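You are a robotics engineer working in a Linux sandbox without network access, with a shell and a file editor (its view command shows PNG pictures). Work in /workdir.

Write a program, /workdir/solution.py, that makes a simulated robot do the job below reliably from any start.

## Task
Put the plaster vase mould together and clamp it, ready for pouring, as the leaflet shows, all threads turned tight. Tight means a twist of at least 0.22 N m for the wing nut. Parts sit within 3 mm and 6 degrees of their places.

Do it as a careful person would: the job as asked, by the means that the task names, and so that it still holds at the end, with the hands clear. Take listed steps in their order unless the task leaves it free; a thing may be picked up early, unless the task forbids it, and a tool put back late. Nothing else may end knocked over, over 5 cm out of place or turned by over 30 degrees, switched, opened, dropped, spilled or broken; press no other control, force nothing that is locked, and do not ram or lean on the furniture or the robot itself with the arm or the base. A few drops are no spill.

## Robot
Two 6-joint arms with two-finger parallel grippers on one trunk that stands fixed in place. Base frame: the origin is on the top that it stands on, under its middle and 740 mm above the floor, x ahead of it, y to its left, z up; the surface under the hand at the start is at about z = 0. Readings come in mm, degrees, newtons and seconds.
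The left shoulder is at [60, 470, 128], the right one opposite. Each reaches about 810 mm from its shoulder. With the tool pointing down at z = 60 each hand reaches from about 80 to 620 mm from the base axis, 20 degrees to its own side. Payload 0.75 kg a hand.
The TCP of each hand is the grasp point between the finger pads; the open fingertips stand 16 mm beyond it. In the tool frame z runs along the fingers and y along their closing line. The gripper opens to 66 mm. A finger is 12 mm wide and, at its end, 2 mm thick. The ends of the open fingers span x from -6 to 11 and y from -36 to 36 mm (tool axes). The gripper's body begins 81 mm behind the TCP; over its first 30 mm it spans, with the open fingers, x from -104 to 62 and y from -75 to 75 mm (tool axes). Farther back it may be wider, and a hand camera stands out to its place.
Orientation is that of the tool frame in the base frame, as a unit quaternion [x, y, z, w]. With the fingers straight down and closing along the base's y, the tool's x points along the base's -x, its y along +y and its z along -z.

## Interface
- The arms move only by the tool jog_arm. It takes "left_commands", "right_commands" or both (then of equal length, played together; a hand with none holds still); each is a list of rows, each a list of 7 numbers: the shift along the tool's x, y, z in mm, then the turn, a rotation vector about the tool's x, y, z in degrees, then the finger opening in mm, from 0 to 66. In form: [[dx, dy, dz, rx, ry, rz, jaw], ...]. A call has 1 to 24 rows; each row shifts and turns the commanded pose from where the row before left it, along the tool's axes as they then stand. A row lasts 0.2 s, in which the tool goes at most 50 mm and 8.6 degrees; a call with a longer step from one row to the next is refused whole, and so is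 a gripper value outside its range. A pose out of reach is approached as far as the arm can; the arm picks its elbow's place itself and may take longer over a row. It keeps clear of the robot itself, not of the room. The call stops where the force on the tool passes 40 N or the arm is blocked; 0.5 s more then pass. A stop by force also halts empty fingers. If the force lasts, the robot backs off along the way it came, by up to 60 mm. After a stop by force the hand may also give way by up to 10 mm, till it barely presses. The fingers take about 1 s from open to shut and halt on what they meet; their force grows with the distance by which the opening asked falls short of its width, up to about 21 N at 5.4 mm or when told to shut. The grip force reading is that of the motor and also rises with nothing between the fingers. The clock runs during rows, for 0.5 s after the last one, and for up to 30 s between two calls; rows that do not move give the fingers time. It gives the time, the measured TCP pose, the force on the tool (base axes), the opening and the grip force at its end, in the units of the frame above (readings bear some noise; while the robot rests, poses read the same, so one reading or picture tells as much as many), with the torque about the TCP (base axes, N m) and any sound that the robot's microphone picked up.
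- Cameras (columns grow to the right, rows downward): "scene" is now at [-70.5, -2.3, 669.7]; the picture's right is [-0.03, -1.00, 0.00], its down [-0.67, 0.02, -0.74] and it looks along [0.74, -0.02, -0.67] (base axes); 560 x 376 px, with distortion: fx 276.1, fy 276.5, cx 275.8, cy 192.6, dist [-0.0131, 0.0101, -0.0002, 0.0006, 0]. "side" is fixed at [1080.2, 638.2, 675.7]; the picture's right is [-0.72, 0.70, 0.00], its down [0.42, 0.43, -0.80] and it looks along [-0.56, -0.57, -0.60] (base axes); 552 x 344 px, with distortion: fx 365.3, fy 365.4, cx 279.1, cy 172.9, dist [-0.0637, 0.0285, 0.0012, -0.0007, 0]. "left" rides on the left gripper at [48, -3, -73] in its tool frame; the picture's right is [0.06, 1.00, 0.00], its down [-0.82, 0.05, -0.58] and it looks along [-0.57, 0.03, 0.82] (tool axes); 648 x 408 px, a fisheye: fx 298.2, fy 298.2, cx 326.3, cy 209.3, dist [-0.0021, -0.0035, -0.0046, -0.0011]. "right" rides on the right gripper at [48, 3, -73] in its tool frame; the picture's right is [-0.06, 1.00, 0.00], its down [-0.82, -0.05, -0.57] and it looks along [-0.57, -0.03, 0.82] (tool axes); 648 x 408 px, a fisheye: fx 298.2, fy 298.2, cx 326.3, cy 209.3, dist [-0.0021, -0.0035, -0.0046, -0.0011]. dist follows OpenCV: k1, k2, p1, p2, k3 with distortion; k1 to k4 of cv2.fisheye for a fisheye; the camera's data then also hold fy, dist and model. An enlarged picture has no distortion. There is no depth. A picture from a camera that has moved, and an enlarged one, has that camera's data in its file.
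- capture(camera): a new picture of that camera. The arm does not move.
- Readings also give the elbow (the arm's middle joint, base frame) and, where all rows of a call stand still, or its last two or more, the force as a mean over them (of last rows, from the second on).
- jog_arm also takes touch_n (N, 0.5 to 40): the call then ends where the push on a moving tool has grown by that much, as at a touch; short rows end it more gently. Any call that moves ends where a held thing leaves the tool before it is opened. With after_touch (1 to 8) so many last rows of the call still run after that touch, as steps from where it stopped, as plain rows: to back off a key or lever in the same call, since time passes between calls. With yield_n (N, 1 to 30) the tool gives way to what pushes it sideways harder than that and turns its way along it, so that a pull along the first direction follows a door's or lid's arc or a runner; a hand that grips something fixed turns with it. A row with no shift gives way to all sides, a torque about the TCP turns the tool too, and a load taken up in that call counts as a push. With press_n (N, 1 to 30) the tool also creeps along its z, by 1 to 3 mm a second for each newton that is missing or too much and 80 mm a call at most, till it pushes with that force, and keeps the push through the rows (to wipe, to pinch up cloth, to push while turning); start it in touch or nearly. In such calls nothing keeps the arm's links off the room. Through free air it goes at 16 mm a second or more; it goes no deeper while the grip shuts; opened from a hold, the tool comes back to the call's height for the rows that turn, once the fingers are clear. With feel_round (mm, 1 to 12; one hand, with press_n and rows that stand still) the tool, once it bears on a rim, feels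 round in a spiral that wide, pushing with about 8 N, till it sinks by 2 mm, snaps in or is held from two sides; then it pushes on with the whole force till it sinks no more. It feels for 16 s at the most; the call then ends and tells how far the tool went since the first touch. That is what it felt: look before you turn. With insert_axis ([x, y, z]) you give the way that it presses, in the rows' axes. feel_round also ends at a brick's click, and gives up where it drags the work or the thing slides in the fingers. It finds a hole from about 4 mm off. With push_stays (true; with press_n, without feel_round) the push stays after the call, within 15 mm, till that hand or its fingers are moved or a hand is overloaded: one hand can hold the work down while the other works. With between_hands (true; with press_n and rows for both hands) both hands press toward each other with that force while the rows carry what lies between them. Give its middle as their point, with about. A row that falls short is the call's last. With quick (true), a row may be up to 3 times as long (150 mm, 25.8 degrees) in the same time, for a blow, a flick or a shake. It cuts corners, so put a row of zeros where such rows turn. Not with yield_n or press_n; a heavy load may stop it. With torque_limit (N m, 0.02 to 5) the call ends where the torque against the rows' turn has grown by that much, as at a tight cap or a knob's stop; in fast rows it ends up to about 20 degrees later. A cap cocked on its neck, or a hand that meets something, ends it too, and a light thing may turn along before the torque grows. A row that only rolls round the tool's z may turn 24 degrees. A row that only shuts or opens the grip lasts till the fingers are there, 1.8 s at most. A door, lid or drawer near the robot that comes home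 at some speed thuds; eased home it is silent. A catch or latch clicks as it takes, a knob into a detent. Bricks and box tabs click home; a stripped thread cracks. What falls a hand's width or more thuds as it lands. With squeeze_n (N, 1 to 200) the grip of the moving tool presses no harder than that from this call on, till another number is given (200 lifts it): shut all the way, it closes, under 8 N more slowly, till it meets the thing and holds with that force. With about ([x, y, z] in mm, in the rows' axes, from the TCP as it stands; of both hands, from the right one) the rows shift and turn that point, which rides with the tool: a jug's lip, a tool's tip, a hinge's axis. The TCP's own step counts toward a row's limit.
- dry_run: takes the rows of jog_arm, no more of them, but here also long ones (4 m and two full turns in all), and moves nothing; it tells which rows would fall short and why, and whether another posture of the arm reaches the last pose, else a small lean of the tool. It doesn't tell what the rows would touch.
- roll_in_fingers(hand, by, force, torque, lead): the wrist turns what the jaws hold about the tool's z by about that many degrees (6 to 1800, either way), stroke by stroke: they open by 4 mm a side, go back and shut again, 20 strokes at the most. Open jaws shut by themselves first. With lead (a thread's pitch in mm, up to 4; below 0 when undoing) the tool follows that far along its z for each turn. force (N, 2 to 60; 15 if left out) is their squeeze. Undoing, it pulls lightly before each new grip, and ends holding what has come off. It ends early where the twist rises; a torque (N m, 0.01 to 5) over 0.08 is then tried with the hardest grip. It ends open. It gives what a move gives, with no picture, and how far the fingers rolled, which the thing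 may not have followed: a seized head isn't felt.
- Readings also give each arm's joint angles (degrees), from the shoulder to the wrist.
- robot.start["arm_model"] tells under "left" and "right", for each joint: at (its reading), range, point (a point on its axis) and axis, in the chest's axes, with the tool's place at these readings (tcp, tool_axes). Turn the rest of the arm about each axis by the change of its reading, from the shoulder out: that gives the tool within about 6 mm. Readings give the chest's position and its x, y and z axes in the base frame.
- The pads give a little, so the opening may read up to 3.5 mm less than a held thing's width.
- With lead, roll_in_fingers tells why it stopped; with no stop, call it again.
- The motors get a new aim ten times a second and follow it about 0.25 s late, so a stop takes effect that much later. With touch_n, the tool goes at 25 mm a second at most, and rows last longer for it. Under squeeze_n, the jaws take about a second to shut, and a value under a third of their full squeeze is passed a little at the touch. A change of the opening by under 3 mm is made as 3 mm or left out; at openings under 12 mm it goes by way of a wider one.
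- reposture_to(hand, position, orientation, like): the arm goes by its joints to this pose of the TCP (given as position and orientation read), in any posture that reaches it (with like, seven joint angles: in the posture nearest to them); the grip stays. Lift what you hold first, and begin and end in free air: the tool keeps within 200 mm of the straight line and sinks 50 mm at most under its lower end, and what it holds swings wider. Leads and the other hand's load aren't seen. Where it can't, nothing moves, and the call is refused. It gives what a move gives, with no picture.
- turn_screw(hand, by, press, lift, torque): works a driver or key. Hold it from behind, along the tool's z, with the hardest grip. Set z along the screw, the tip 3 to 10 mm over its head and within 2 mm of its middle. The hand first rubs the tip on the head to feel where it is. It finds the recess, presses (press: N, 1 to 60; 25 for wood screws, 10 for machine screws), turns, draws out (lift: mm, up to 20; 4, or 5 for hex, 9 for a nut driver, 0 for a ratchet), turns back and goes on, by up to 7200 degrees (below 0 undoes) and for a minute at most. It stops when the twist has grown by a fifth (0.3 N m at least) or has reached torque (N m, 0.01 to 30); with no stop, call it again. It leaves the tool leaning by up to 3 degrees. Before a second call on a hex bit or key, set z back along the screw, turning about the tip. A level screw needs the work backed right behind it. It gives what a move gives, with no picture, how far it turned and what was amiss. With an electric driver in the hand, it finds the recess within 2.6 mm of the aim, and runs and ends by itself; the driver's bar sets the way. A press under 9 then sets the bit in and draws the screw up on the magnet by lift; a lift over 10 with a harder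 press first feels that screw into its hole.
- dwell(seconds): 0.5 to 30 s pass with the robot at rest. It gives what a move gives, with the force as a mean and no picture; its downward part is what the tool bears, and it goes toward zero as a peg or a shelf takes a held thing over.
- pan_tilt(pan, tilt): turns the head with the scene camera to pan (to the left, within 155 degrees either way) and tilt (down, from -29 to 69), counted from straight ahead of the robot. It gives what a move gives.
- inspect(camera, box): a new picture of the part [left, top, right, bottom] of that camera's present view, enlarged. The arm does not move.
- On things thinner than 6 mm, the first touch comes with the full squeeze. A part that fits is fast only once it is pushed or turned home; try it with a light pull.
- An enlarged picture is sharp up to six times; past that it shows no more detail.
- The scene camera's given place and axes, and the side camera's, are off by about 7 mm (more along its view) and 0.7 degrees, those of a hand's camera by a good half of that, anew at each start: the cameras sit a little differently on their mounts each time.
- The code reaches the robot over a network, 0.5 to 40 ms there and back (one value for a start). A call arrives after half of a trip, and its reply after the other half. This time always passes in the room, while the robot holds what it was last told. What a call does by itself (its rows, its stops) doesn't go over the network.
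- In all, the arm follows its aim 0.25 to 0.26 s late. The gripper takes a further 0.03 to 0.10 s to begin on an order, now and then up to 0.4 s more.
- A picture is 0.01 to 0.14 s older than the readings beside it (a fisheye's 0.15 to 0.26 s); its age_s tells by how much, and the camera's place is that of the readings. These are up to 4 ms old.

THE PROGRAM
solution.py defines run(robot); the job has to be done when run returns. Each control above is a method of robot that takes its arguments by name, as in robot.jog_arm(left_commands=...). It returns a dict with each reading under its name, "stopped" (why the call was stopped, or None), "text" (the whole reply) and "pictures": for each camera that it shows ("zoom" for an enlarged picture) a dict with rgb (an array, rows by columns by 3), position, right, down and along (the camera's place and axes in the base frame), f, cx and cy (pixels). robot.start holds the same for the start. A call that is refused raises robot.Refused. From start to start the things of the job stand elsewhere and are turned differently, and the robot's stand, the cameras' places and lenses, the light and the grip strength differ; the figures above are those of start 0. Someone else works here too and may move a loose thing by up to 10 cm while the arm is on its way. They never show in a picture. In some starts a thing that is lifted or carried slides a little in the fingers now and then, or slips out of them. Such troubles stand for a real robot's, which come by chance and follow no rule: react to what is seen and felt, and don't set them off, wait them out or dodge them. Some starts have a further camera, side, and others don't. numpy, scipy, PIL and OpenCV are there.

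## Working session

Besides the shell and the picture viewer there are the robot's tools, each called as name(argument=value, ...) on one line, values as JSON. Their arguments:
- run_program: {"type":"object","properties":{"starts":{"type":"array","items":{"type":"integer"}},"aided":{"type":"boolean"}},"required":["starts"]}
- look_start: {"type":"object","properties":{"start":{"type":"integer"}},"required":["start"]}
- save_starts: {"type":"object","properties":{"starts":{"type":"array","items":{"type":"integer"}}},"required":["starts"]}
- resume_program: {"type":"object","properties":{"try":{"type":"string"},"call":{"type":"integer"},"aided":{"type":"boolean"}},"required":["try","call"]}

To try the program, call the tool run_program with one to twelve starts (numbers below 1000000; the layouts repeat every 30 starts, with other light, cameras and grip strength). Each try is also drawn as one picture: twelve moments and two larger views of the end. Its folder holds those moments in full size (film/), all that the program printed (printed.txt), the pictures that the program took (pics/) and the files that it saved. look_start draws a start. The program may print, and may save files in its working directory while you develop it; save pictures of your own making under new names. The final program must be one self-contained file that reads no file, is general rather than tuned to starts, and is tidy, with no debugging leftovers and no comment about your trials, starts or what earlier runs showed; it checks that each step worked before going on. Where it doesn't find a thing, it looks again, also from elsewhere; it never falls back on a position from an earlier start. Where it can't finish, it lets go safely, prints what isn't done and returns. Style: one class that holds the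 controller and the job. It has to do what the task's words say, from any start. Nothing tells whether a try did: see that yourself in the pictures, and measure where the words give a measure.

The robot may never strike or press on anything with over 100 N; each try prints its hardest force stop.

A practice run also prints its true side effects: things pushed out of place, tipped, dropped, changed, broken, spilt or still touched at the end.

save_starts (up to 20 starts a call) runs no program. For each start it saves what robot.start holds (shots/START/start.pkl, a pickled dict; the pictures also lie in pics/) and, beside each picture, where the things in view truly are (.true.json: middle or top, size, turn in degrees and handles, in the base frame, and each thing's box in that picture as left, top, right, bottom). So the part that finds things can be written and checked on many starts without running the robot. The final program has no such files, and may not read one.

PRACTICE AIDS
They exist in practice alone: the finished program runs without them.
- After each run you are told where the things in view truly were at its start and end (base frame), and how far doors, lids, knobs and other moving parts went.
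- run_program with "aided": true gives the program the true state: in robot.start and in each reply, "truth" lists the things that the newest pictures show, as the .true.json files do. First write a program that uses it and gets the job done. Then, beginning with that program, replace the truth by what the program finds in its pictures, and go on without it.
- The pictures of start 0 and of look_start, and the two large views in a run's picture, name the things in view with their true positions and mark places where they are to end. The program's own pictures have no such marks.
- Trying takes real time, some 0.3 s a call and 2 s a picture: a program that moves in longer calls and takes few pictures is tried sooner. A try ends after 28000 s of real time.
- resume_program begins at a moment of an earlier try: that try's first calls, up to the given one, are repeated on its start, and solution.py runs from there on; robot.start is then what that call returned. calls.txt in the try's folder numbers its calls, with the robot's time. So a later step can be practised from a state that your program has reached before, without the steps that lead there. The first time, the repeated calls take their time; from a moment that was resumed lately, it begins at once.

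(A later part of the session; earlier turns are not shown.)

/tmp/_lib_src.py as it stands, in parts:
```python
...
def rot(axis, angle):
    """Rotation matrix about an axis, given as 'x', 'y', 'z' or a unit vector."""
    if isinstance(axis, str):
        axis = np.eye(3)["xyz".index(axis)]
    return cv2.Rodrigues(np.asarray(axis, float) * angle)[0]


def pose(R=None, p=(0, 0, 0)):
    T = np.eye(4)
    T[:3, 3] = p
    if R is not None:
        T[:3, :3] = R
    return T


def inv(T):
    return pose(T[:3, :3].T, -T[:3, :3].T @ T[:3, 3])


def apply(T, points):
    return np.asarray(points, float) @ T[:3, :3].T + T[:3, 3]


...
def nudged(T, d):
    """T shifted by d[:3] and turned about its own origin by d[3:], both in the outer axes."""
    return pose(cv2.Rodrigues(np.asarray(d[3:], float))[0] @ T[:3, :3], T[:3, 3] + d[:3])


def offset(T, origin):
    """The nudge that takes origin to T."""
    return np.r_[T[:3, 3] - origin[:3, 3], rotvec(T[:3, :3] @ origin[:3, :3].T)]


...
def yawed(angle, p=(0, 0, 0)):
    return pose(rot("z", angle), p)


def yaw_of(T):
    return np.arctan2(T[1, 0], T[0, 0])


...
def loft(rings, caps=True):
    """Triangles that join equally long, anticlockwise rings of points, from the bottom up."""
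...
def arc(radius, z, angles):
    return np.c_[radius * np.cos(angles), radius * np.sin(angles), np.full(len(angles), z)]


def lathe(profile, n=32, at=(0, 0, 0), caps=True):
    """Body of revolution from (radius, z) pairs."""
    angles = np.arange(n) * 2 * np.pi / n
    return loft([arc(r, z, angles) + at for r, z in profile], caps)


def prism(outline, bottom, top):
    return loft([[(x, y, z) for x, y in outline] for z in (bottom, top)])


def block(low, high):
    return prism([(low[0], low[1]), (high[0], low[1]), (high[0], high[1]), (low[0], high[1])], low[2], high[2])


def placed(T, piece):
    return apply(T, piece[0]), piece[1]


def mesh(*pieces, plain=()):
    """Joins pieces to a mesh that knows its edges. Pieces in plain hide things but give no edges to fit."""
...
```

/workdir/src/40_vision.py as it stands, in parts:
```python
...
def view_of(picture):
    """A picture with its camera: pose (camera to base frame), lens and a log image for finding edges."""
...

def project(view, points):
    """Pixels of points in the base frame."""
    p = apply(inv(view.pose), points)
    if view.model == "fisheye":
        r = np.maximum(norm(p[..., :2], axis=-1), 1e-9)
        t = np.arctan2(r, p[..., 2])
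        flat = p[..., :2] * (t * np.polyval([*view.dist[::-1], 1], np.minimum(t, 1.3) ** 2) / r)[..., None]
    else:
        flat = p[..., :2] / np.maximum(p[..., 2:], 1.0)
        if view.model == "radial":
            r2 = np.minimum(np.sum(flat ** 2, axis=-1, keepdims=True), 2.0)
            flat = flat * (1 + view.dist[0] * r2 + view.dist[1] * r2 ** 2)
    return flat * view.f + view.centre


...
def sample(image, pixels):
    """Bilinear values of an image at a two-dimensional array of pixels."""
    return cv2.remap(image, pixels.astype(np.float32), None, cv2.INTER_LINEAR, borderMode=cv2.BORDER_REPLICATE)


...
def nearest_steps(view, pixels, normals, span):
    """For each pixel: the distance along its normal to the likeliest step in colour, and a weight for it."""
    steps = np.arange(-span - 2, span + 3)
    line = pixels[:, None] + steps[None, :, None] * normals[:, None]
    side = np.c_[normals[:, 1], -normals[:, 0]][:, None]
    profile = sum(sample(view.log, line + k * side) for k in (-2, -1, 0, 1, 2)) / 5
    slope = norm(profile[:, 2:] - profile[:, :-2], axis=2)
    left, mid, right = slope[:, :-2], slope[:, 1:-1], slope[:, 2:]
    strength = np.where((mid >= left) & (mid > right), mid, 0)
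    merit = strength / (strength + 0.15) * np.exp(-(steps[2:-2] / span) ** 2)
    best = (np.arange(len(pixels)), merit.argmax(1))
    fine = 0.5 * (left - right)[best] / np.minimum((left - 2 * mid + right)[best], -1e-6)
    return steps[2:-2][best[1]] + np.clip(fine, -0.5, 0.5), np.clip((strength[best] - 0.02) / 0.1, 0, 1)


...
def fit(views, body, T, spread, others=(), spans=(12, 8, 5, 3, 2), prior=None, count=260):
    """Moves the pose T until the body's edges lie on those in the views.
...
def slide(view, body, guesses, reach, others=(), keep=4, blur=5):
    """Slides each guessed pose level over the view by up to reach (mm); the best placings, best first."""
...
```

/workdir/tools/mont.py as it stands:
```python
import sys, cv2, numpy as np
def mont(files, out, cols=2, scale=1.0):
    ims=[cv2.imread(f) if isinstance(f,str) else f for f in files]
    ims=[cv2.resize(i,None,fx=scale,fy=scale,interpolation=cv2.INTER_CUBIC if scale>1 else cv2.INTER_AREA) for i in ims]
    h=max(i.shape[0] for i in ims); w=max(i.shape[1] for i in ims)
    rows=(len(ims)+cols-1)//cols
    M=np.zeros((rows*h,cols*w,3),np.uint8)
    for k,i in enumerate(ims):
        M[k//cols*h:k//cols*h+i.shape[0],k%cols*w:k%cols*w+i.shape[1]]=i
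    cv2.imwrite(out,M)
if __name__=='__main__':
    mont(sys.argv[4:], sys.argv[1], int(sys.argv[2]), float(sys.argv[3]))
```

run_program(starts=[21,22,23,24,25,26,27,28,29], aided=true)

```text
start 21: the program ran to its end; ended at 8 s after 15 calls; force stops 0; side effects: none; picture: runs/020_start21/film.png
truly, at the start (base frame, mm): mould base middle [377.0, -80.0, 81.0], turned 90.0 degrees; plaster mould side middle [538.0, -442.0, 50.0], turned -38.0 degrees; plaster mould side middle [606.0, -130.0, 50.0], turned -167.0 degrees; plaster mould side middle [387.0, -429.0, 50.0], turned -76.0 degrees; plaster mould side middle [611.0, -297.0, 50.0], turned -100.0 degrees; mould hoop middle [517.0, 134.0, 20.0], turned -89.0 degrees; plaster mould collar middle [556.0, 314.0, 21.0], turned -40.0 degrees; wooden yoke middle [339.0, 217.0, 29.0], turned 89.0 degrees; slip funnel middle [425.0, 291.0, 41.0], turned 89.0 degrees; wing nut middle [324.0, 58.0, 21.0], turned 150.0 degrees; wing nut middle [397.0, 106.0, 21.0], turned -73.0 degrees; vase mould leaflet middle [162.0, 18.0, 133.0], turned 91.0 degrees; mould ware board middle [461.0, -54.0, 16.0], turned 89.0 degrees
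truly, at the end (base frame, mm): mould base middle [377.0, -80.0, 81.0], turned 90.0 degrees; plaster mould side middle [538.0, -442.0, 50.0], turned -38.0 degrees; plaster mould side middle [606.0, -130.0, 50.0], turned -167.0 degrees; plaster mould side middle [387.0, -429.0, 50.0], turned -76.0 degrees; plaster mould side middle [611.0, -297.0, 50.0], turned -100.0 degrees; mould hoop middle [517.0, 134.0, 20.0], turned -89.0 degrees; plaster mould collar middle [556.0, 314.0, 21.0], turned -40.0 degrees; wooden yoke middle [339.0, 217.0, 29.0], turned 89.0 degrees; slip funnel middle [425.0, 291.0, 41.0], turned 89.0 degrees; wing nut middle [324.0, 58.0, 21.0], turned 150.0 degrees; wing nut middle [397.0, 106.0, 21.0], turned -73.0 degrees

start 22: the program ran to its end; ended at 8 s after 15 calls; force stops 0; side effects: none; picture: runs/020_start22/film.png
truly, at the start (base frame, mm): mould base middle [425.0, 20.0, 81.0], turned 90.0 degrees; plaster mould side middle [371.0, -334.0, 50.0], turned -180.0 degrees; plaster mould side middle [319.0, -62.0, 50.0], turned 161.0 degrees; plaster mould side middle [508.0, -167.0, 50.0], turned -143.0 degrees; plaster mould side middle [489.0, -344.0, 50.0], turned -24.0 degrees; mould hoop middle [567.0, 237.0, 20.0], turned 89.0 degrees; plaster mould collar middle [566.0, 364.0, 21.0], turned -87.0 degrees; wooden yoke middle [330.0, 290.0, 29.0], turned 90.0 degrees; slip funnel middle [432.0, 418.0, 39.0], turned -79.0 degrees; wing nut middle [429.0, 172.0, 21.0], turned -161.0 degrees; wing nut middle [367.0, 454.0, 8.0], turned -8.0 degrees; vase mould leaflet middle [164.0, 37.0, 133.0], turned 92.0 degrees; mould ware board middle [455.0, 20.0, 16.0], turned 90.0 degrees
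truly, at the end (base frame, mm): mould base middle [425.0, 20.0, 81.0], turned 90.0 degrees; plaster mould side middle [371.0, -334.0, 50.0], turned -180.0 degrees; plaster mould side middle [319.0, -62.0, 50.0], turned 161.0 degrees; plaster mould side middle [508.0, -167.0, 50.0], turned -143.0 degrees; plaster mould side middle [489.0, -344.0, 50.0], turned -24.0 degrees; mould hoop middle [567.0, 237.0, 20.0], turned 89.0 degrees; plaster mould collar middle [566.0, 364.0, 21.0], turned -87.0 degrees; wooden yoke middle [330.0, 290.0, 29.0], turned 90.0 degrees; slip funnel middle [432.0, 418.0, 39.0], turned -79.0 degrees; wing nut middle [429.0, 172.0, 21.0], turned -161.0 degrees; wing nut middle [367.0, 454.0, 8.0], turned -8.0 degrees

start 23: the program ran to its end; ended at 8 s after 15 calls; force stops 0; side effects: none; picture: runs/020_start23/film.png
truly, at the start (base frame, mm): mould base middle [429.0, 38.0, 81.0], turned -154.0 degrees; plaster mould side middle [587.0, 45.0, 50.0], turned 2.0 degrees; plaster mould side middle [431.0, -175.0, 50.0], turned -42.0 degrees; plaster mould side middle [252.0, -247.0, 18.0], turned 21.0 degrees; plaster mould side middle [312.0, -154.0, 50.0], turned 2.0 degrees; mould hoop middle [589.0, 256.0, 20.0], turned 105.0 degrees; plaster mould collar middle [530.0, 389.0, 21.0], turned 91.0 degrees; wooden yoke middle [331.0, 319.0, 29.0], turned 91.0 degrees; slip funnel middle [415.0, 396.0, 41.0], turned 91.0 degrees; wing nut middle [553.0, 164.0, 21.0], turned 175.0 degrees; wing nut middle [526.0, 485.0, 10.0], turned -89.0 degrees; vase mould leaflet middle [163.0, 65.0, 133.0], turned 89.0 degrees; mould ware board middle [463.0, 53.0, 16.0], turned 91.0 degrees
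truly, at the end (base frame, mm): mould base middle [429.0, 38.0, 81.0], turned -154.0 degrees; plaster mould side middle [587.0, 45.0, 50.0], turned 2.0 degrees; plaster mould side middle [431.0, -175.0, 50.0], turned -42.0 degrees; plaster mould side middle [252.0, -247.0, 18.0], turned 21.0 degrees; plaster mould side middle [312.0, -154.0, 50.0], turned 2.0 degrees; mould hoop middle [589.0, 256.0, 20.0], turned 105.0 degrees; plaster mould collar middle [530.0, 389.0, 21.0], turned 91.0 degrees; wooden yoke middle [331.0, 319.0, 29.0], turned 91.0 degrees; slip funnel middle [415.0, 396.0, 41.0], turned 91.0 degrees; wing nut middle [553.0, 164.0, 21.0], turned 175.0 degrees; wing nut middle [526.0, 485.0, 10.0], turned -89.0 degrees

start 24: the program ran to its end; ended at 7 s after 15 calls; force stops 0; side effects: none; picture: runs/020_start24/film.png
truly, at the start (base frame, mm): mould base middle [398.0, -213.0, 81.0], turned 97.0 degrees; plaster mould side middle [541.0, -169.0, 50.0], turned -105.0 degrees; plaster mould side middle [611.0, -359.0, 50.0], turned -40.0 degrees; plaster mould side middle [441.0, -372.0, 50.0], turned 98.0 degrees; plaster mould side middle [614.0, -78.0, 50.0], turned 43.0 degrees; mould hoop middle [575.0, 226.0, 20.0], turned -169.0 degrees; plaster mould collar middle [530.0, 369.0, 21.0], turned -9.0 degrees; wooden yoke middle [327.0, 238.0, 29.0], turned 91.0 degrees; slip funnel middle [411.0, 314.0, 41.0], turned 91.0 degrees; wing nut middle [420.0, 217.0, 21.0], turned 159.0 degrees; wing nut middle [592.0, 40.0, 21.0], turned -149.0 degrees; vase mould leaflet middle [164.0, -36.0, 133.0], turned 89.0 degrees; mould ware board middle [457.0, -30.0, 16.0], turned 91.0 degrees
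truly, at the end (base frame, mm): mould base middle [398.0, -213.0, 81.0], turned 97.0 degrees; plaster mould side middle [541.0, -169.0, 50.0], turned -105.0 degrees; plaster mould side middle [611.0, -359.0, 50.0], turned -40.0 degrees; plaster mould side middle [441.0, -372.0, 50.0], turned 98.0 degrees; plaster mould side middle [614.0, -78.0, 50.0], turned 43.0 degrees; mould hoop middle [575.0, 226.0, 20.0], turned -169.0 degrees; plaster mould collar middle [530.0, 369.0, 21.0], turned -9.0 degrees; wooden yoke middle [327.0, 238.0, 29.0], turned 91.0 degrees; slip funnel middle [411.0, 314.0, 41.0], turned 91.0 degrees; wing nut middle [420.0, 217.0, 21.0], turned 159.0 degrees; wing nut middle [592.0, 40.0, 21.0], turned -149.0 degrees

start 25: the program ran to its end; ended at 8 s after 17 calls; force stops 0; side effects: none; picture: runs/020_start25/film.png
truly, at the start (base frame, mm): mould base middle [425.0, -80.0, 81.0], turned 90.0 degrees; plaster mould side middle [437.0, -479.0, 50.0], turned -99.0 degrees; plaster mould side middle [615.0, -203.0, 50.0], turned -12.0 degrees; plaster mould side middle [375.0, -399.0, 50.0], turned 145.0 degrees; plaster mould side middle [529.0, -455.0, 50.0], turned 91.0 degrees; mould hoop middle [595.0, -30.0, 20.0], turned -50.0 degrees; plaster mould collar middle [544.0, 318.0, 21.0], turned 82.0 degrees; wooden yoke middle [330.0, 190.0, 29.0], turned 90.0 degrees; slip funnel middle [437.0, 308.0, 39.0], turned -31.0 degrees; wing nut middle [315.0, -29.0, 21.0], turned -8.0 degrees; wing nut middle [469.0, 96.0, 21.0], turned 57.0 degrees; vase mould leaflet middle [170.0, -80.0, 133.0], turned 90.0 degrees; mould ware board middle [455.0, -80.0, 16.0], turned 90.0 degrees
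truly, at the end (base frame, mm): mould base middle [425.0, -80.0, 81.0], turned 90.0 degrees; plaster mould side middle [437.0, -479.0, 50.0], turned -99.0 degrees; plaster mould side middle [615.0, -203.0, 50.0], turned -12.0 degrees; plaster mould side middle [375.0, -399.0, 50.0], turned 145.0 degrees; plaster mould side middle [529.0, -455.0, 50.0], turned 91.0 degrees; mould hoop middle [595.0, -30.0, 20.0], turned -50.0 degrees; plaster mould collar middle [544.0, 318.0, 21.0], turned 82.0 degrees; wooden yoke middle [330.0, 190.0, 29.0], turned 90.0 degrees; slip funnel middle [437.0, 308.0, 39.0], turned -31.0 degrees; wing nut middle [315.0, -29.0, 21.0], turned -8.0 degrees; wing nut middle [469.0, 96.0, 21.0], turned 57.0 degrees

start 26: the program ran to its end; ended at 7 s after 15 calls; force stops 0; side effects: none; picture: runs/020_start26/film.png
truly, at the start (base frame, mm): mould base middle [385.0, -148.0, 81.0], turned 80.0 degrees; plaster mould side middle [509.0, -469.0, 50.0], turned -169.0 degrees; plaster mould side middle [350.0, -500.0, 50.0], turned 10.0 degrees; plaster mould side middle [564.0, -225.0, 50.0], turned 6.0 degrees; plaster mould side middle [522.0, -346.0, 50.0], turned 147.0 degrees; mould hoop middle [517.0, 45.0, 20.0], turned 0.0 degrees; plaster mould collar middle [566.0, 284.0, 21.0], turned 149.0 degrees; wooden yoke middle [327.0, 164.0, 29.0], turned 90.0 degrees; slip funnel middle [398.0, 276.0, 40.0], turned -24.0 degrees; wing nut middle [422.0, 51.0, 20.0], turned 45.0 degrees; wing nut middle [614.0, 112.0, 20.0], turned 163.0 degrees; mould ware board middle [452.0, -106.0, 16.0], turned 90.0 degrees; vase mould leaflet middle [163.0, -106.0, 133.0], turned 91.0 degrees
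truly, at the end (base frame, mm): mould base middle [385.0, -148.0, 81.0], turned 80.0 degrees; plaster mould side middle [509.0, -469.0, 50.0], turned -169.0 degrees; plaster mould side middle [350.0, -500.0, 50.0], turned 10.0 degrees; plaster mould side middle [564.0, -225.0, 50.0], turned 6.0 degrees; plaster mould side middle [522.0, -346.0, 50.0], turned 147.0 degrees; mould hoop middle [517.0, 45.0, 20.0], turned 0.0 degrees; plaster mould collar middle [566.0, 284.0, 21.0], turned 149.0 degrees; wooden yoke middle [327.0, 164.0, 29.0], turned 90.0 degrees; slip funnel middle [398.0, 276.0, 40.0], turned -24.0 degrees; wing nut middle [422.0, 51.0, 20.0], turned 45.0 degrees; wing nut middle [614.0, 112.0, 20.0], turned 163.0 degrees

start 27: the program ran to its end; ended at 8 s after 15 calls; force stops 0; side effects: none; picture: runs/020_start27/film.png
truly, at the start (base frame, mm): mould base middle [395.0, -42.0, 81.0], turned 113.0 degrees; plaster mould side middle [539.0, -200.0, 50.0], turned -168.0 degrees; plaster mould side middle [568.0, -297.0, 50.0], turned 89.0 degrees; plaster mould side middle [418.0, -260.0, 50.0], turned 74.0 degrees; plaster mould side middle [310.0, -237.0, 50.0], turned 3.0 degrees; mould hoop middle [540.0, 171.0, 20.0], turned 89.0 degrees; plaster mould collar middle [586.0, 296.0, 21.0], turned 163.0 degrees; wooden yoke middle [342.0, 246.0, 29.0], turned 89.0 degrees; slip funnel middle [441.0, 372.0, 39.0], turned -46.0 degrees; wing nut middle [603.0, -28.0, 21.0], turned -173.0 degrees; wing nut middle [604.0, 30.0, 21.0], turned -154.0 degrees; vase mould leaflet middle [169.0, -106.0, 133.0], turned 91.0 degrees; mould ware board middle [460.0, -27.0, 16.0], turned 89.0 degrees
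truly, at the end (base frame, mm): mould base middle [395.0, -42.0, 81.0], turned 113.0 degrees; plaster mould side middle [539.0, -200.0, 50.0], turned -168.0 degrees; plaster mould side middle [568.0, -297.0, 50.0], turned 89.0 degrees; plaster mould side middle [418.0, -260.0, 50.0], turned 74.0 degrees; plaster mould side middle [310.0, -237.0, 50.0], turned 3.0 degrees; mould hoop middle [540.0, 171.0, 20.0], turned 89.0 degrees; plaster mould collar middle [586.0, 296.0, 21.0], turned 163.0 degrees; wooden yoke middle [342.0, 246.0, 29.0], turned 89.0 degrees; slip funnel middle [441.0, 372.0, 39.0], turned -46.0 degrees; wing nut middle [603.0, -28.0, 21.0], turned -173.0 degrees; wing nut middle [604.0, 30.0, 21.0], turned -154.0 degrees

start 28: the program ran to its end; ended at 8 s after 15 calls; force stops 0; side effects: none; picture: runs/020_start28/film.png
truly, at the start (base frame, mm): mould base middle [427.0, -11.0, 81.0], turned 91.0 degrees; plaster mould side middle [599.0, -23.0, 50.0], turned -134.0 degrees; plaster mould side middle [606.0, -335.0, 50.0], turned -76.0 degrees; plaster mould side middle [435.0, -234.0, 50.0], turned 40.0 degrees; plaster mould side middle [348.0, -323.0, 50.0], turned -64.0 degrees; mould hoop middle [446.0, 172.0, 20.0], turned 101.0 degrees; plaster mould collar middle [606.0, 348.0, 21.0], turned -4.0 degrees; wooden yoke middle [327.0, 257.0, 29.0], turned 91.0 degrees; slip funnel middle [455.0, 331.0, 39.0], turned 141.0 degrees; wing nut middle [608.0, -97.0, 21.0], turned -151.0 degrees; wing nut middle [599.0, 109.0, 21.0], turned 165.0 degrees; vase mould leaflet middle [167.0, 3.0, 133.0], turned 89.0 degrees; mould ware board middle [457.0, -11.0, 16.0], turned 91.0 degrees
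truly, at the end (base frame, mm): mould base middle [427.0, -11.0, 81.0], turned 91.0 degrees; plaster mould side middle [599.0, -23.0, 50.0], turned -134.0 degrees; plaster mould side middle [606.0, -335.0, 50.0], turned -76.0 degrees; plaster mould side middle [435.0, -234.0, 50.0], turned 40.0 degrees; plaster mould side middle [348.0, -323.0, 50.0], turned -64.0 degrees; mould hoop middle [446.0, 172.0, 20.0], turned 101.0 degrees; plaster mould collar middle [606.0, 348.0, 21.0], turned -4.0 degrees; wooden yoke middle [327.0, 257.0, 29.0], turned 91.0 degrees; slip funnel middle [455.0, 331.0, 39.0], turned 141.0 degrees; wing nut middle [608.0, -97.0, 21.0], turned -151.0 degrees; wing nut middle [599.0, 109.0, 21.0], turned 165.0 degrees

start 29: the program ran to its end; ended at 8 s after 15 calls; force stops 0; side effects: none; picture: runs/020_start29/film.png
truly, at the start (base frame, mm): mould base middle [413.0, -94.0, 81.0], turned 153.0 degrees; plaster mould side middle [495.0, -284.0, 50.0], turned 147.0 degrees; plaster mould side middle [614.0, -179.0, 50.0], turned 52.0 degrees; plaster mould side middle [447.0, -475.0, 50.0], turned 24.0 degrees; plaster mould side middle [361.0, -454.0, 50.0], turned -45.0 degrees; mould hoop middle [582.0, 76.0, 20.0], turned 89.0 degrees; plaster mould collar middle [605.0, 255.0, 21.0], turned -154.0 degrees; wooden yoke middle [326.0, 189.0, 29.0], turned 90.0 degrees; slip funnel middle [464.0, 325.0, 39.0], turned 38.0 degrees; wing nut middle [397.0, 79.0, 21.0], turned 30.0 degrees; wing nut middle [416.0, 166.0, 21.0], turned -45.0 degrees; vase mould leaflet middle [166.0, -138.0, 133.0], turned 91.0 degrees; mould ware board middle [451.0, -81.0, 16.0], turned 90.0 degrees
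truly, at the end (base frame, mm): mould base middle [413.0, -94.0, 81.0], turned 153.0 degrees; plaster mould side middle [495.0, -284.0, 50.0], turned 147.0 degrees; plaster mould side middle [614.0, -179.0, 50.0], turned 52.0 degrees; plaster mould side middle [447.0, -475.0, 50.0], turned 24.0 degrees; plaster mould side middle [361.0, -454.0, 50.0], turned -45.0 degrees; mould hoop middle [582.0, 76.0, 20.0], turned 89.0 degrees; plaster mould collar middle [605.0, 255.0, 21.0], turned -154.0 degrees; wooden yoke middle [326.0, 189.0, 29.0], turned 90.0 degrees; slip funnel middle [464.0, 325.0, 39.0], turned 38.0 degrees; wing nut middle [397.0, 79.0, 21.0], turned 30.0 degrees; wing nut middle [416.0, 166.0, 21.0], turned -45.0 degrees
```

```bash
cd /workdir; cat > src/25_models.py <<'E'


# ---------------------------------------------------------------- the things (each with its origin on the mould's axis, z up)

BOARD_TOP, BOARD_HALF = 12.0, np.array([165.0, 420.0])
ROD_X, ROD_RADIUS, ROD_SHOULDER, ROD_TOP = 78.0, 6.6, 112.0, 137.5
DISC_TOP, SIDE_HEIGHT, LEDGE, COLLAR_HEIGHT, YOKE_HEIGHT = 24.4, 70.0, 32.0, 18.0, 10.0


def opening_at(x, y, z, radius, facing=1):
    """The rim of a hole in a level face."""
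    return lathe([(radius + 0.1, z + 0.04 * facing), (radius, z + 0.05 * facing)][::facing], 16, (x, y, 0), caps=False)


def tube(inner, outer, height):
    return lathe([(inner, 0), (outer, 0), (outer, height), (inner, height), (inner, 0)], 40, caps=False)


def base_mesh():
    studs = [lathe([(5, DISC_TOP), (3, DISC_TOP + 6.4)], 10, (*at[:2], 0))
             for at in arc(39, 0, rad([45 + 90 * k + s for k in range(4) for s in (-22, 22)]))]
    rods = [lathe(profile, 12, (x, 0, 0)) for x in (-ROD_X, ROD_X) for profile in
            ([(ROD_RADIUS, 6), (ROD_RADIUS, ROD_SHOULDER)], [(4, ROD_SHOULDER), (4, ROD_TOP - 1), (3.2, ROD_TOP)])]
    return mesh(block((-100, -65, 0), (100, 65, 6)), lathe([(51.3, 6), (51.3, DISC_TOP - 0.8), (50.5, DISC_TOP)], 40),
                lathe([(13.5, DISC_TOP), (13, DISC_TOP + 2.5)], 20), *studs, *rods)


def side_mesh():
    across = np.linspace(-1, 1, 11)
    profile = ((0, 51, 21.2), (24, 51, 26.7), (LEDGE, 51, 27.4), (LEDGE + 0.01, 48, 27.4), (44, 48, 26),
               (67, 48, 22.3), (SIDE_HEIGHT, 46.1, 22.7))
    rings = [np.vstack([arc(outer, z, across * (np.pi / 4 - 0.34 / outer)), arc(inner, z, across * (0.34 / inner - np.pi / 4))])
             for z, outer, inner in profile]
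    return mesh(loft(rings), lathe([(5.3, SIDE_HEIGHT), (3.2, SIDE_HEIGHT + 6)], 12, (35, 0, 0)),
                *[opening_at(36.5, y, 0, 6.2, -1) for y in (-14.5, 14.5)])


def nut_mesh():
    wing = prism([(8.5, 3.35), (18.7, 8), (20.6, 20.6), (13, 21.7), (6, 10.8), (7.2, 7.1)], -1.66, 1.66)
    return mesh(lathe([(8.5, 0), (8.5, 11)], 20), opening_at(0, 0, 11, 4.3), opening_at(0, 0, 0, 4.3, -1),
                *[placed(pose(rot("z", a) @ rot("x", np.pi / 2)), wing) for a in (0, np.pi)])


def yoke_mesh():
    outline = [(-95, -14), (-87, -22), (87, -22), (95, -14), (95, 14), (87, 22), (-87, 22), (-95, 14)]
    return mesh(prism(outline, 0, YOKE_HEIGHT),
                *[opening_at(x, 0, YOKE_HEIGHT, r) for x, r in ((0, 11.8), (-ROD_X, 4.75), (ROD_X, 4.75))])


def fingers_mesh(opening):
    """The ends of the two fingers in the tool frame."""
    sections = ((-30, -18.07, 17.59, 4.62, 3.0, 22.55), (16, -1.26, 8.65, -0.1, -0.1, 1.53))
    body = mesh(*[loft([[(x, s * (opening / 2 + y), z) for x, y in ((low, a), (high, b), (high, out), (low, out))[::s]]
                        for z, low, high, a, b, out in sections]) for s in (1, -1)])
    real = body.points[body.edges][:, :, 2].max(1) > 0
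    body.edges, body.pairs, body.sharp = body.edges[real], body.pairs[real], body.sharp[real]
    return body


MESH = {
    "base": base_mesh(),
    "side": side_mesh(),
    "hoop": mesh(tube(48.8, 52, 16), block((-6.25, 51.5, 0), (6.25, 69, 16)), block((-6.25, -69, 0), (6.25, -51.5, 16))),
    "collar": mesh(tube(20.6, 47, COLLAR_HEIGHT)),
    "yoke": yoke_mesh(),
    "nut": nut_mesh(),
    "funnel": mesh(lathe([(9, 0), (11, 0), (11, 14), (16, 18), (27, 40), (27, 54), (24, 54), (24, 40), (13, 18), (9, 14), (9, 0)],
                         28, caps=False)),
    "board": mesh(block((*-BOARD_HALF, 0), (*BOARD_HALF, BOARD_TOP))),
}
E
cat >> tools/lib.py <<'E'
def load(s):
    return pickle.load(open(sorted(glob.glob(f'/workdir/runs/0[12][890]_start{s}/data.pkl'))[-1],'rb'))
def bgr(v): return np.clip(v.rgb,0,255).astype(np.uint8)[...,::-1].copy()
E
python3 - <<'E'
import re
s=open('/workdir/src/40_vision.py').read()
s=s.replace('''def project(view, points):''','''def stitched(tiles):
    """One picture from enlarged pictures that were taken from the same place."""
    f = tiles[0]["f"]
    corners = np.array([(np.array([[0, 0], tile["rgb"].shape[1::-1]]) - 0.5 - (tile["cx"], tile["cy"])) * f / tile["f"]
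                        for tile in tiles])
    centre = -0.5 - corners[:, 0].min(0)
    size = tuple((corners[:, 1].max(0) + centre).astype(int).tolist())
    total, weight = 0, 1e-6
    for tile in tiles:
        k = f / tile["f"]
        warp = np.array([[k, 0, centre[0] - k * tile["cx"]], [0, k, centre[1] - k * tile["cy"]]])
        ramp = np.minimum.outer(*[np.minimum(np.arange(n) + 0.1, np.arange(n)[::-1] + 0.1) for n in tile["rgb"].shape[:2]])
        ramp = cv2.warpAffine(ramp.astype(np.float32), warp, size)[..., None]
        total = total + ramp * cv2.warpAffine(tile["rgb"], warp, size, flags=cv2.INTER_CUBIC, borderMode=cv2.BORDER_REPLICATE)
        weight = weight + ramp
    return {**tiles[0], "rgb": total / weight, "cx": centre[0], "cy": centre[1]}


def project(view, points):''',1)
open('/workdir/src/40_vision.py','w').write(s)
E
cat > /tmp/a.py <<'E'
import sys; sys.path.insert(0,'/workdir/tools')
from lib import *
ims=[]
for s in (4,13,26):
    D=load(s); v=view_of(stitched(D['pics'])); print(v.size,v.f,[p['f'] for p in D['pics']][:3]); ims.append(bgr(v))
mont(ims,'view/a.png',1)
E
python3 /tmp/a.py
```

```text
[1665  517] [884.3 884.3] [884.3, 887.3, 888.8]
[1618  498] [858.5 858.5] [858.5, 862.8, 862.1]
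[2140  661] [1134.9 1134.9] [1134.9, 1138.9, 1140.6]
```

View /workdir/view/a.png

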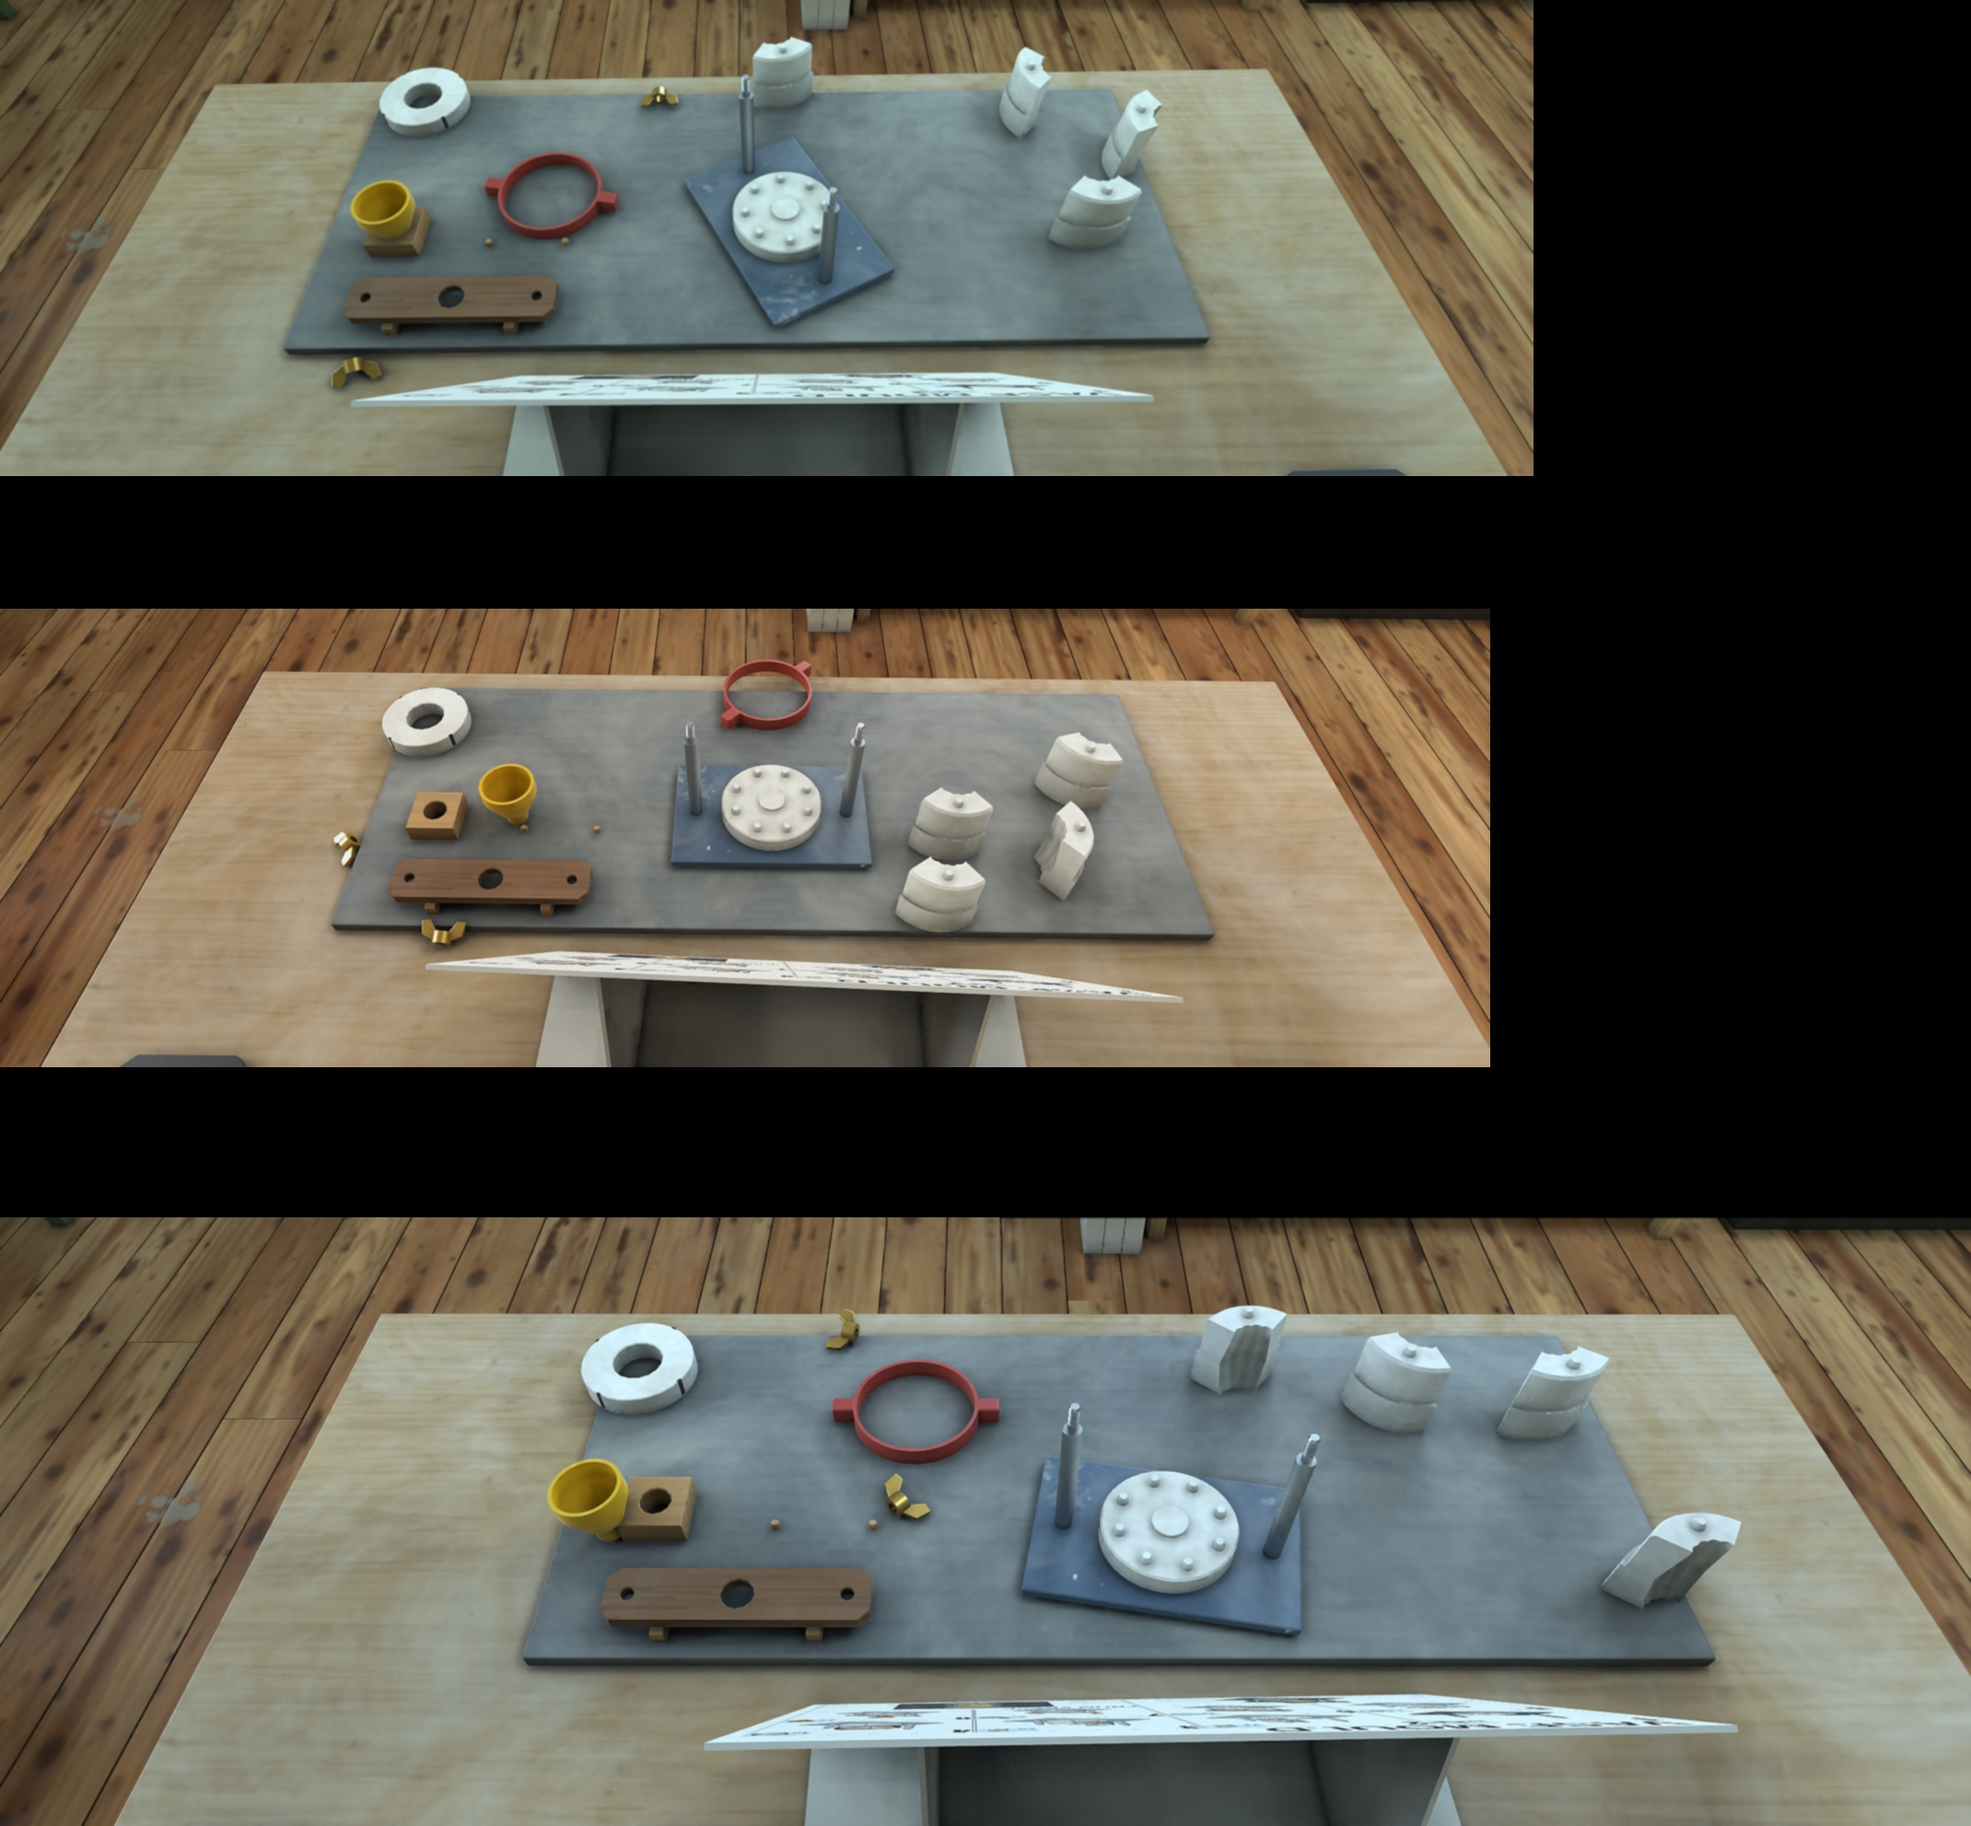

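```bash
cd /workdir; cat >> src/40_vision.py <<'E'


def silhouette(view, body, T):
    """Mask of the pixels that a body covers."""
    mask = np.zeros(view.rgb.shape[:2], np.uint8)
    points = apply(T, body.points)
    ahead = (apply(inv(view.pose), points)[:, 2] > 5)[body.faces].all(1)
    for corners in (np.clip(project(view, points), -2e4, 2e4) * 8).astype(np.int32)[body.faces[ahead]]:
        cv2.fillConvexPoly(mask, corners, 1, shift=3)
    return mask
E
cat >> tools/lib.py <<'E'
def true_things(truth):
    "kind -> list of (centre, yaw, tilt)"
    out={}
    for t in truth: out.setdefault(t['name'].split()[-1],[]).append((np.array(t['centre'],float),rad(t['yaw']),rad(t.get('tilt') or 0)))
    return out
def centred(m,R,c): 
    p=m.points@R.T; return pose(R,np.array(c)-(p.min(0)+p.max(0))/2)
E
cat > /tmp/a.py <<'E'
import sys,time; sys.path.insert(0,'/workdir/tools')
from lib import *
res={}
for s in range(30):
    D=load(s); t0=time.time(); v=view_of(stitched(D['pics'])); tr=true_things(D['start'])
    best=None
    for G in slide(v,MESH['board'],[yawed(rad(a),(455,-20,0)) for a in (-3,0,3)],140,keep=2,blur=15):
        r=fit([v],MESH['board'],G,(20,20,12,.02,.02,.05),spans=(24,16,10,6,4,3),count=500)
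        if best is None or r.score>best.score: best=r
    T=best.pose; c,yw,_=tr['board'][0]
    A=np.eye(6); A[:3,3:]=np.cross(np.eye(3),T[:3,3]-v.pose[:3,3]).T
    P=np.diag(np.array([7,7,7,.012,.012,.012])**2); H=A[2:5]
    d=offset(yawed(yaw_of(T),(*T[:2,3],0)),T)[2:5]
    x=P@H.T@np.linalg.solve(H@P@H.T+np.diag([.3,.0005,.0005])**2,d)
    C=nudged(v.pose,x); T2=C@inv(v.pose)@T; v.pose=C
    Tt=yawed(yw-np.pi/2,(*c[:2],0))
    cb,yb,_=tr['base'][0]; Tb=yawed(yb,(*cb[:2],12)); Tb=T2@inv(Tt)@Tb
    rb=fit([v],MESH['base'],Tb,(10,10,10,.05,.05,.05))
    print(s,round(best.score,2),x[:3].round(1),np.degrees(x[3:]).round(2),(T2[:3,3]-Tt[:3,3]).round(1),round(np.degrees(yaw_of(T2)-yaw_of(Tt)),1),'base',round(rb.score,2),offset(rb.pose,Tb)[:3].round(1),np.degrees(offset(rb.pose,Tb)[3:]).round(1),round(time.time()-t0,1))
    res[s]=(v.pose,T2,T2@inv(Tt))
pickle.dump(res,open('/tmp/boards.pkl','wb'))
E
python3 /tmp/a.py
```

```text
0 0.86 [ 0.   0.  -9.2] [-0.43 -0.18  0.  ] [-8.7  4.7  0. ] 0.3 base 0.83 [-0.8 -0.9  5. ] [ 0.1  0.2 -0.2] 1.4
1 0.82 [0.  0.  3.1] [0.58 0.5  0.  ] [3.1 6.3 0.1] 0.0 base 0.77 [ 2.2 -0.9  1. ] [-0.2 -0.4  0.4] 1.3
2 0.88 [ 0.   0.  -3.8] [-0.32 -0.4   0.  ] [-7.8  7.   0. ] 0.2 base 0.8 [ 0.4 -0.6  3.2] [ 0.3 -0.1  0.2] 0.8
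3 0.85 [0.  0.  8.5] [-0.15 -0.33  0.  ] [ 6.5  7.8 -0. ] 0.7 base 0.76 [ 0.1 -0.3  3.7] [ 0.1 -0.1  0.1] 1.2
4 0.84 [0.  0.  3.5] [0.27 0.08 0.  ] [3.8 4.9 0. ] 0.6 base 0.74 [ 2.2 -0.2  1.3] [-0.4 -0.4  0.3] 0.8
5 0.81 [ 0.   0.  18.4] [-0.82  2.79  0.  ] [-33.4  -0.8   0.8] 1.3 base 0.83 [-0.3  3.1 -1.3] [-0.9  2.7 -1.3] 1.3
6 0.86 [ 0.   0.  -6.1] [-0.3  -0.03  0.  ] [6.2 3.1 0. ] 1.2 base 0.79 [ 1.2 -1.8  2. ] [-0.2 -0.2 -0.1] 0.8
7 0.77 [ 0.   0.  11.8] [-2.11  1.52  0.  ] [-22.3 -55.3   0.7] 0.9 base 0.21 [-3.1 -1.  -1.9] [-0.8  0.4  0.2] 1.5
8 0.86 [ 0.   0.  -4.4] [ 0.1  -0.29  0.  ] [2.8 3.3 0. ] 0.6 base 0.82 [ 1.3 -0.4  2.1] [-0.1 -0.3  0. ] 1.2
9 0.85 [0.  0.  4.6] [-0.    0.26  0.  ] [ 5.5  6.2 -0. ] -0.1 base 0.81 [ 0.7 -0.2  3.1] [-0.1 -0.2  0. ] 1.0
10 0.53 [0.  0.  1.6] [0.19 0.18 0.  ] [ -8.5 -11.6   0. ] 0.3 base 0.83 [-0.6  3.4  1.9] [-0.6  0.1 -0.1] 0.7
11 0.77 [ 0.   0.  -7.3] [0.33 0.11 0.  ] [ 1.4 -5.4  0. ] 0.0 base 0.83 [-0.4 -1.1  1.9] [0.  1.5 0.1] 0.9
12 0.85 [ 0.   0.  -4.1] [-0.06  0.09  0.  ] [-3.2 12.   0. ] 0.1 base 0.78 [ 1.7 -0.9  2.2] [-0.  -0.1  0.2] 0.8
13 0.91 [ 0.   0.  11.4] [-0.18  0.38  0.  ] [11.6 -1.2 -0. ] -0.6 base 0.82 [ 0.5 -0.6  3.1] [0.1 0.  0.2] 0.7
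14 0.85 [0. 0. 4.] [0.48 0.67 0.  ] [-2.2  2.1  0.1] -0.2 base 0.81 [ 1.2 -0.3  2.4] [ 0.2 -0.3  0.2] 1.0
15 0.67 [0. 0. 0.] [-0.    0.96  0.  ] [-6.7  1.6  0.1] -0.0 base 0.8 [-3.2  3.2  8.7] [0.1 0.5 0.1] 1.3
16 0.81 [ 0.   0.  -4.6] [0.63 0.18 0.  ] [-0.6 -1.8  0.1] -0.2 base 0.82 [ 1.9 -0.2  1.5] [ 0.  -0.5 -0.4] 1.4
17 0.82 [0. 0. 6.] [-0.76 -0.35  0.  ] [3.7 8.5 0.1] 0.7 base 0.83 [-0.2 -0.2  4. ] [ 0.2  0.  -0.1] 1.1
18 0.84 [0.  0.  5.8] [-0.11  1.46  0.  ] [-13.4  -5.1   0.2] -0.4 base 0.79 [-4.9  6.6 11.4] [0.1 0.7 0.1] 1.1
19 0.88 [0.  0.  1.7] [ 0.28 -0.5   0.  ] [-3.   9.3  0. ] 1.0 base 0.81 [ 0.5 -0.3  3. ] [ 0.  -0.1 -0.6] 1.1
20 0.54 [ 0.   0.  14.4] [0.06 1.59 0.  ] [-20.1   2.4   0.2] -1.0 base 0.81 [-3.1 -0.1  0.6] [0.3 2.  1. ] 1.1
21 0.83 [0.  0.  2.9] [-0.36 -0.11  0.  ] [  3.7 -18.2   0. ] -0.4 base 0.8 [0.9 0.3 1.9] [-0.  -0.3 -0.5] 0.8
22 0.88 [ 0.   0.  -2.4] [0.18 0.37 0.  ] [4. 4. 0.] 0.1 base 0.77 [ 0.  -0.1  3.6] [ 0.1 -0.1  0. ] 1.2
23 0.82 [  0.    0.  -14.1] [-0.37 -0.47  0.  ] [-5.1  4.9  0.1] 0.8 base 0.78 [0.  0.4 4.2] [-0.1  0.  -0.7] 1.3
24 0.86 [ 0.   0.  -9.4] [0.31 0.66 0.  ] [-5.5  2.3  0.1] 0.0 base 0.78 [ 0.3 -0.7  3.6] [0.1 0.1 0. ] 1.3
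25 0.76 [0.  0.  1.3] [ 0.72 -0.36  0.  ] [-3.6  1.1  0.1] -0.4 base 0.8 [ 0.  -0.1  3.8] [ 0.2 -0.1  0.2] 1.4
26 0.85 [0.  0.  2.5] [-0.03  0.1   0.  ] [ 0.8  8.2 -0. ] -0.1 base 0.8 [0.3 0.  3.3] [ 0.1 -0.2 -0. ] 1.3
27 0.81 [0.  0.  5.3] [-0.22  0.31  0.  ] [3.1 1.5 0. ] 0.1 base 0.74 [ 0.5 -0.   2.6] [-0.2 -0.2  0.2] 1.2
28 0.7 [ 0.  0. 19.] [-0.06  1.2   0.  ] [-13.2 -11.7   0.1] -0.4 base 0.79 [-0.5  1.1  1. ] [-0.2  1.7 -0. ] 1.1
29 0.8 [ 0.   0.  -7.7] [ 0.35 -0.24  0.  ] [ -0.7 -15.1   0. ] -1.0 base 0.81 [ 4.  -1.1  0.2] [-0.1 -0.6  0.5] 0.9
```

```bash
cd /workdir; python3 - <<'E'
s=open('/workdir/src/40_vision.py').read()
old=s[s.index('    profile = sum(sample(view.log'):s.index('    merit = ')]
new='''    profile = sum(sample(view.rgb, line + k * side) for k in (-2, -1, 0, 1, 2)) / 5
    slope = norm(profile[:, 2:] - profile[:, :-2], axis=2)
    left, mid, right = slope[:, :-2], slope[:, 1:-1], slope[:, 2:]
    strength = np.where((mid >= left) & (mid > right), mid / (profile[:, 2:-2].mean(2) + 20), 0)
'''
s=s.replace(old,new)
open('/workdir/src/40_vision.py','w').write(s)
E
python3 /tmp/a.py | head -14; python3 -c "
import json
print({t['name']:t['size'] for t in json.load(open('shots/3/pics/000_scene.true.json'))['things']})"
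```

```text
0 0.88 [ 0.   0.  -9.2] [-0.44 -0.19  0.  ] [-8.5  4.5  0. ] 0.3 base 0.83 [-0.5 -0.9  4.4] [ 0.1  0.2 -0.2] 1.3
1 0.8 [0. 0. 3.] [0.57 0.49 0.  ] [3.3 6.2 0.1] 0.0 base 0.77 [ 3.1 -1.  -0.1] [-0.2 -0.5  0.4] 1.2
2 0.89 [ 0.   0.  -4.1] [-0.34 -0.41  0.  ] [-7.7  6.5  0. ] 0.2 base 0.79 [ 0.9 -0.4  2.4] [ 0.4 -0.1  0.2] 0.8
3 0.85 [0.  0.  8.4] [-0.14 -0.35  0.  ] [ 6.8  7.8 -0. ] 0.7 base 0.76 [ 0.1 -0.3  3.6] [0.2 0.1 0.1] 1.1
4 0.85 [0.  0.  3.4] [0.25 0.07 0.  ] [4.1 4.7 0. ] 0.6 base 0.75 [ 2.8 -0.3  0.4] [-0.4 -0.4  0.4] 0.8
5 0.85 [ 0.   0.  -1.7] [ 0.01 -0.12  0.  ] [-0.5 11.5  0. ] 0.9 base 0.84 [ 0.6 -0.2  2.9] [-0.  -0.1 -0.9] 1.2
6 0.89 [ 0.   0.  -6.2] [-0.3  -0.04  0.  ] [6.5 3.2 0. ] 1.2 base 0.79 [ 1.6 -1.9  1.6] [-0.2 -0.1 -0.1] 0.8
7 0.76 [0.  0.  4.7] [-2.1   1.09  0.  ] [-19.6 -57.3   0.5] 0.9 base 0.21 [-4.3  0.3 -0.5] [ 0.4 -0.1  0.9] 1.4
8 0.86 [ 0.   0.  -4.9] [ 0.1  -0.32  0.  ] [3.1 3.1 0. ] 0.6 base 0.8 [ 2.1 -0.1  1. ] [-0.1 -0.4  0. ] 1.2
9 0.83 [0.  0.  4.5] [-0.04  0.24  0.  ] [ 5.7  5.6 -0. ] -0.1 base 0.8 [ 0.7 -0.   2.9] [-0.1 -0.1 -0. ] 1.0
10 0.53 [0.  0.  1.6] [0.2  0.19 0.  ] [ -8.7 -11.4   0. ] 0.2 base 0.83 [-0.1  3.3  1.3] [-0.6  0.1 -0.1] 0.7
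11 0.79 [ 0.   0.  -7.5] [0.3  0.09 0.  ] [ 1.8 -5.8  0. ] 0.1 base 0.82 [-0.7 -1.1  2. ] [-0.1  1.7  0. ] 0.9
12 0.86 [ 0.   0.  -4.2] [-0.07  0.09  0.  ] [-3.  11.9  0. ] 0.1 base 0.78 [ 2.5 -1.   1.1] [-0.1 -0.1  0.2] 0.8
13 0.91 [ 0.   0.  11.5] [-0.18  0.38  0.  ] [11.7 -1.3 -0. ] -0.6 base 0.81 [ 0.6 -0.6  2.9] [0.1 0.1 0.2] 0.7
{'mould base': [200.0, 130.0, 138.0], 'plaster mould side': [35.0, 72.0, 76.0], 'mould hoop': [104.0, 138.0, 16.0], 'plaster mould collar': [94.0, 94.0, 18.0], 'wooden yoke': [190.0, 44.0, 10.0], 'slip funnel': [54.0, 54.0, 54.0], 'wing nut': [42.0, 17.0, 22.0], 'vase mould leaflet': [420.0, 193.0, 265.0], 'mould ware board': [840.0, 330.0, 32.0]}
```

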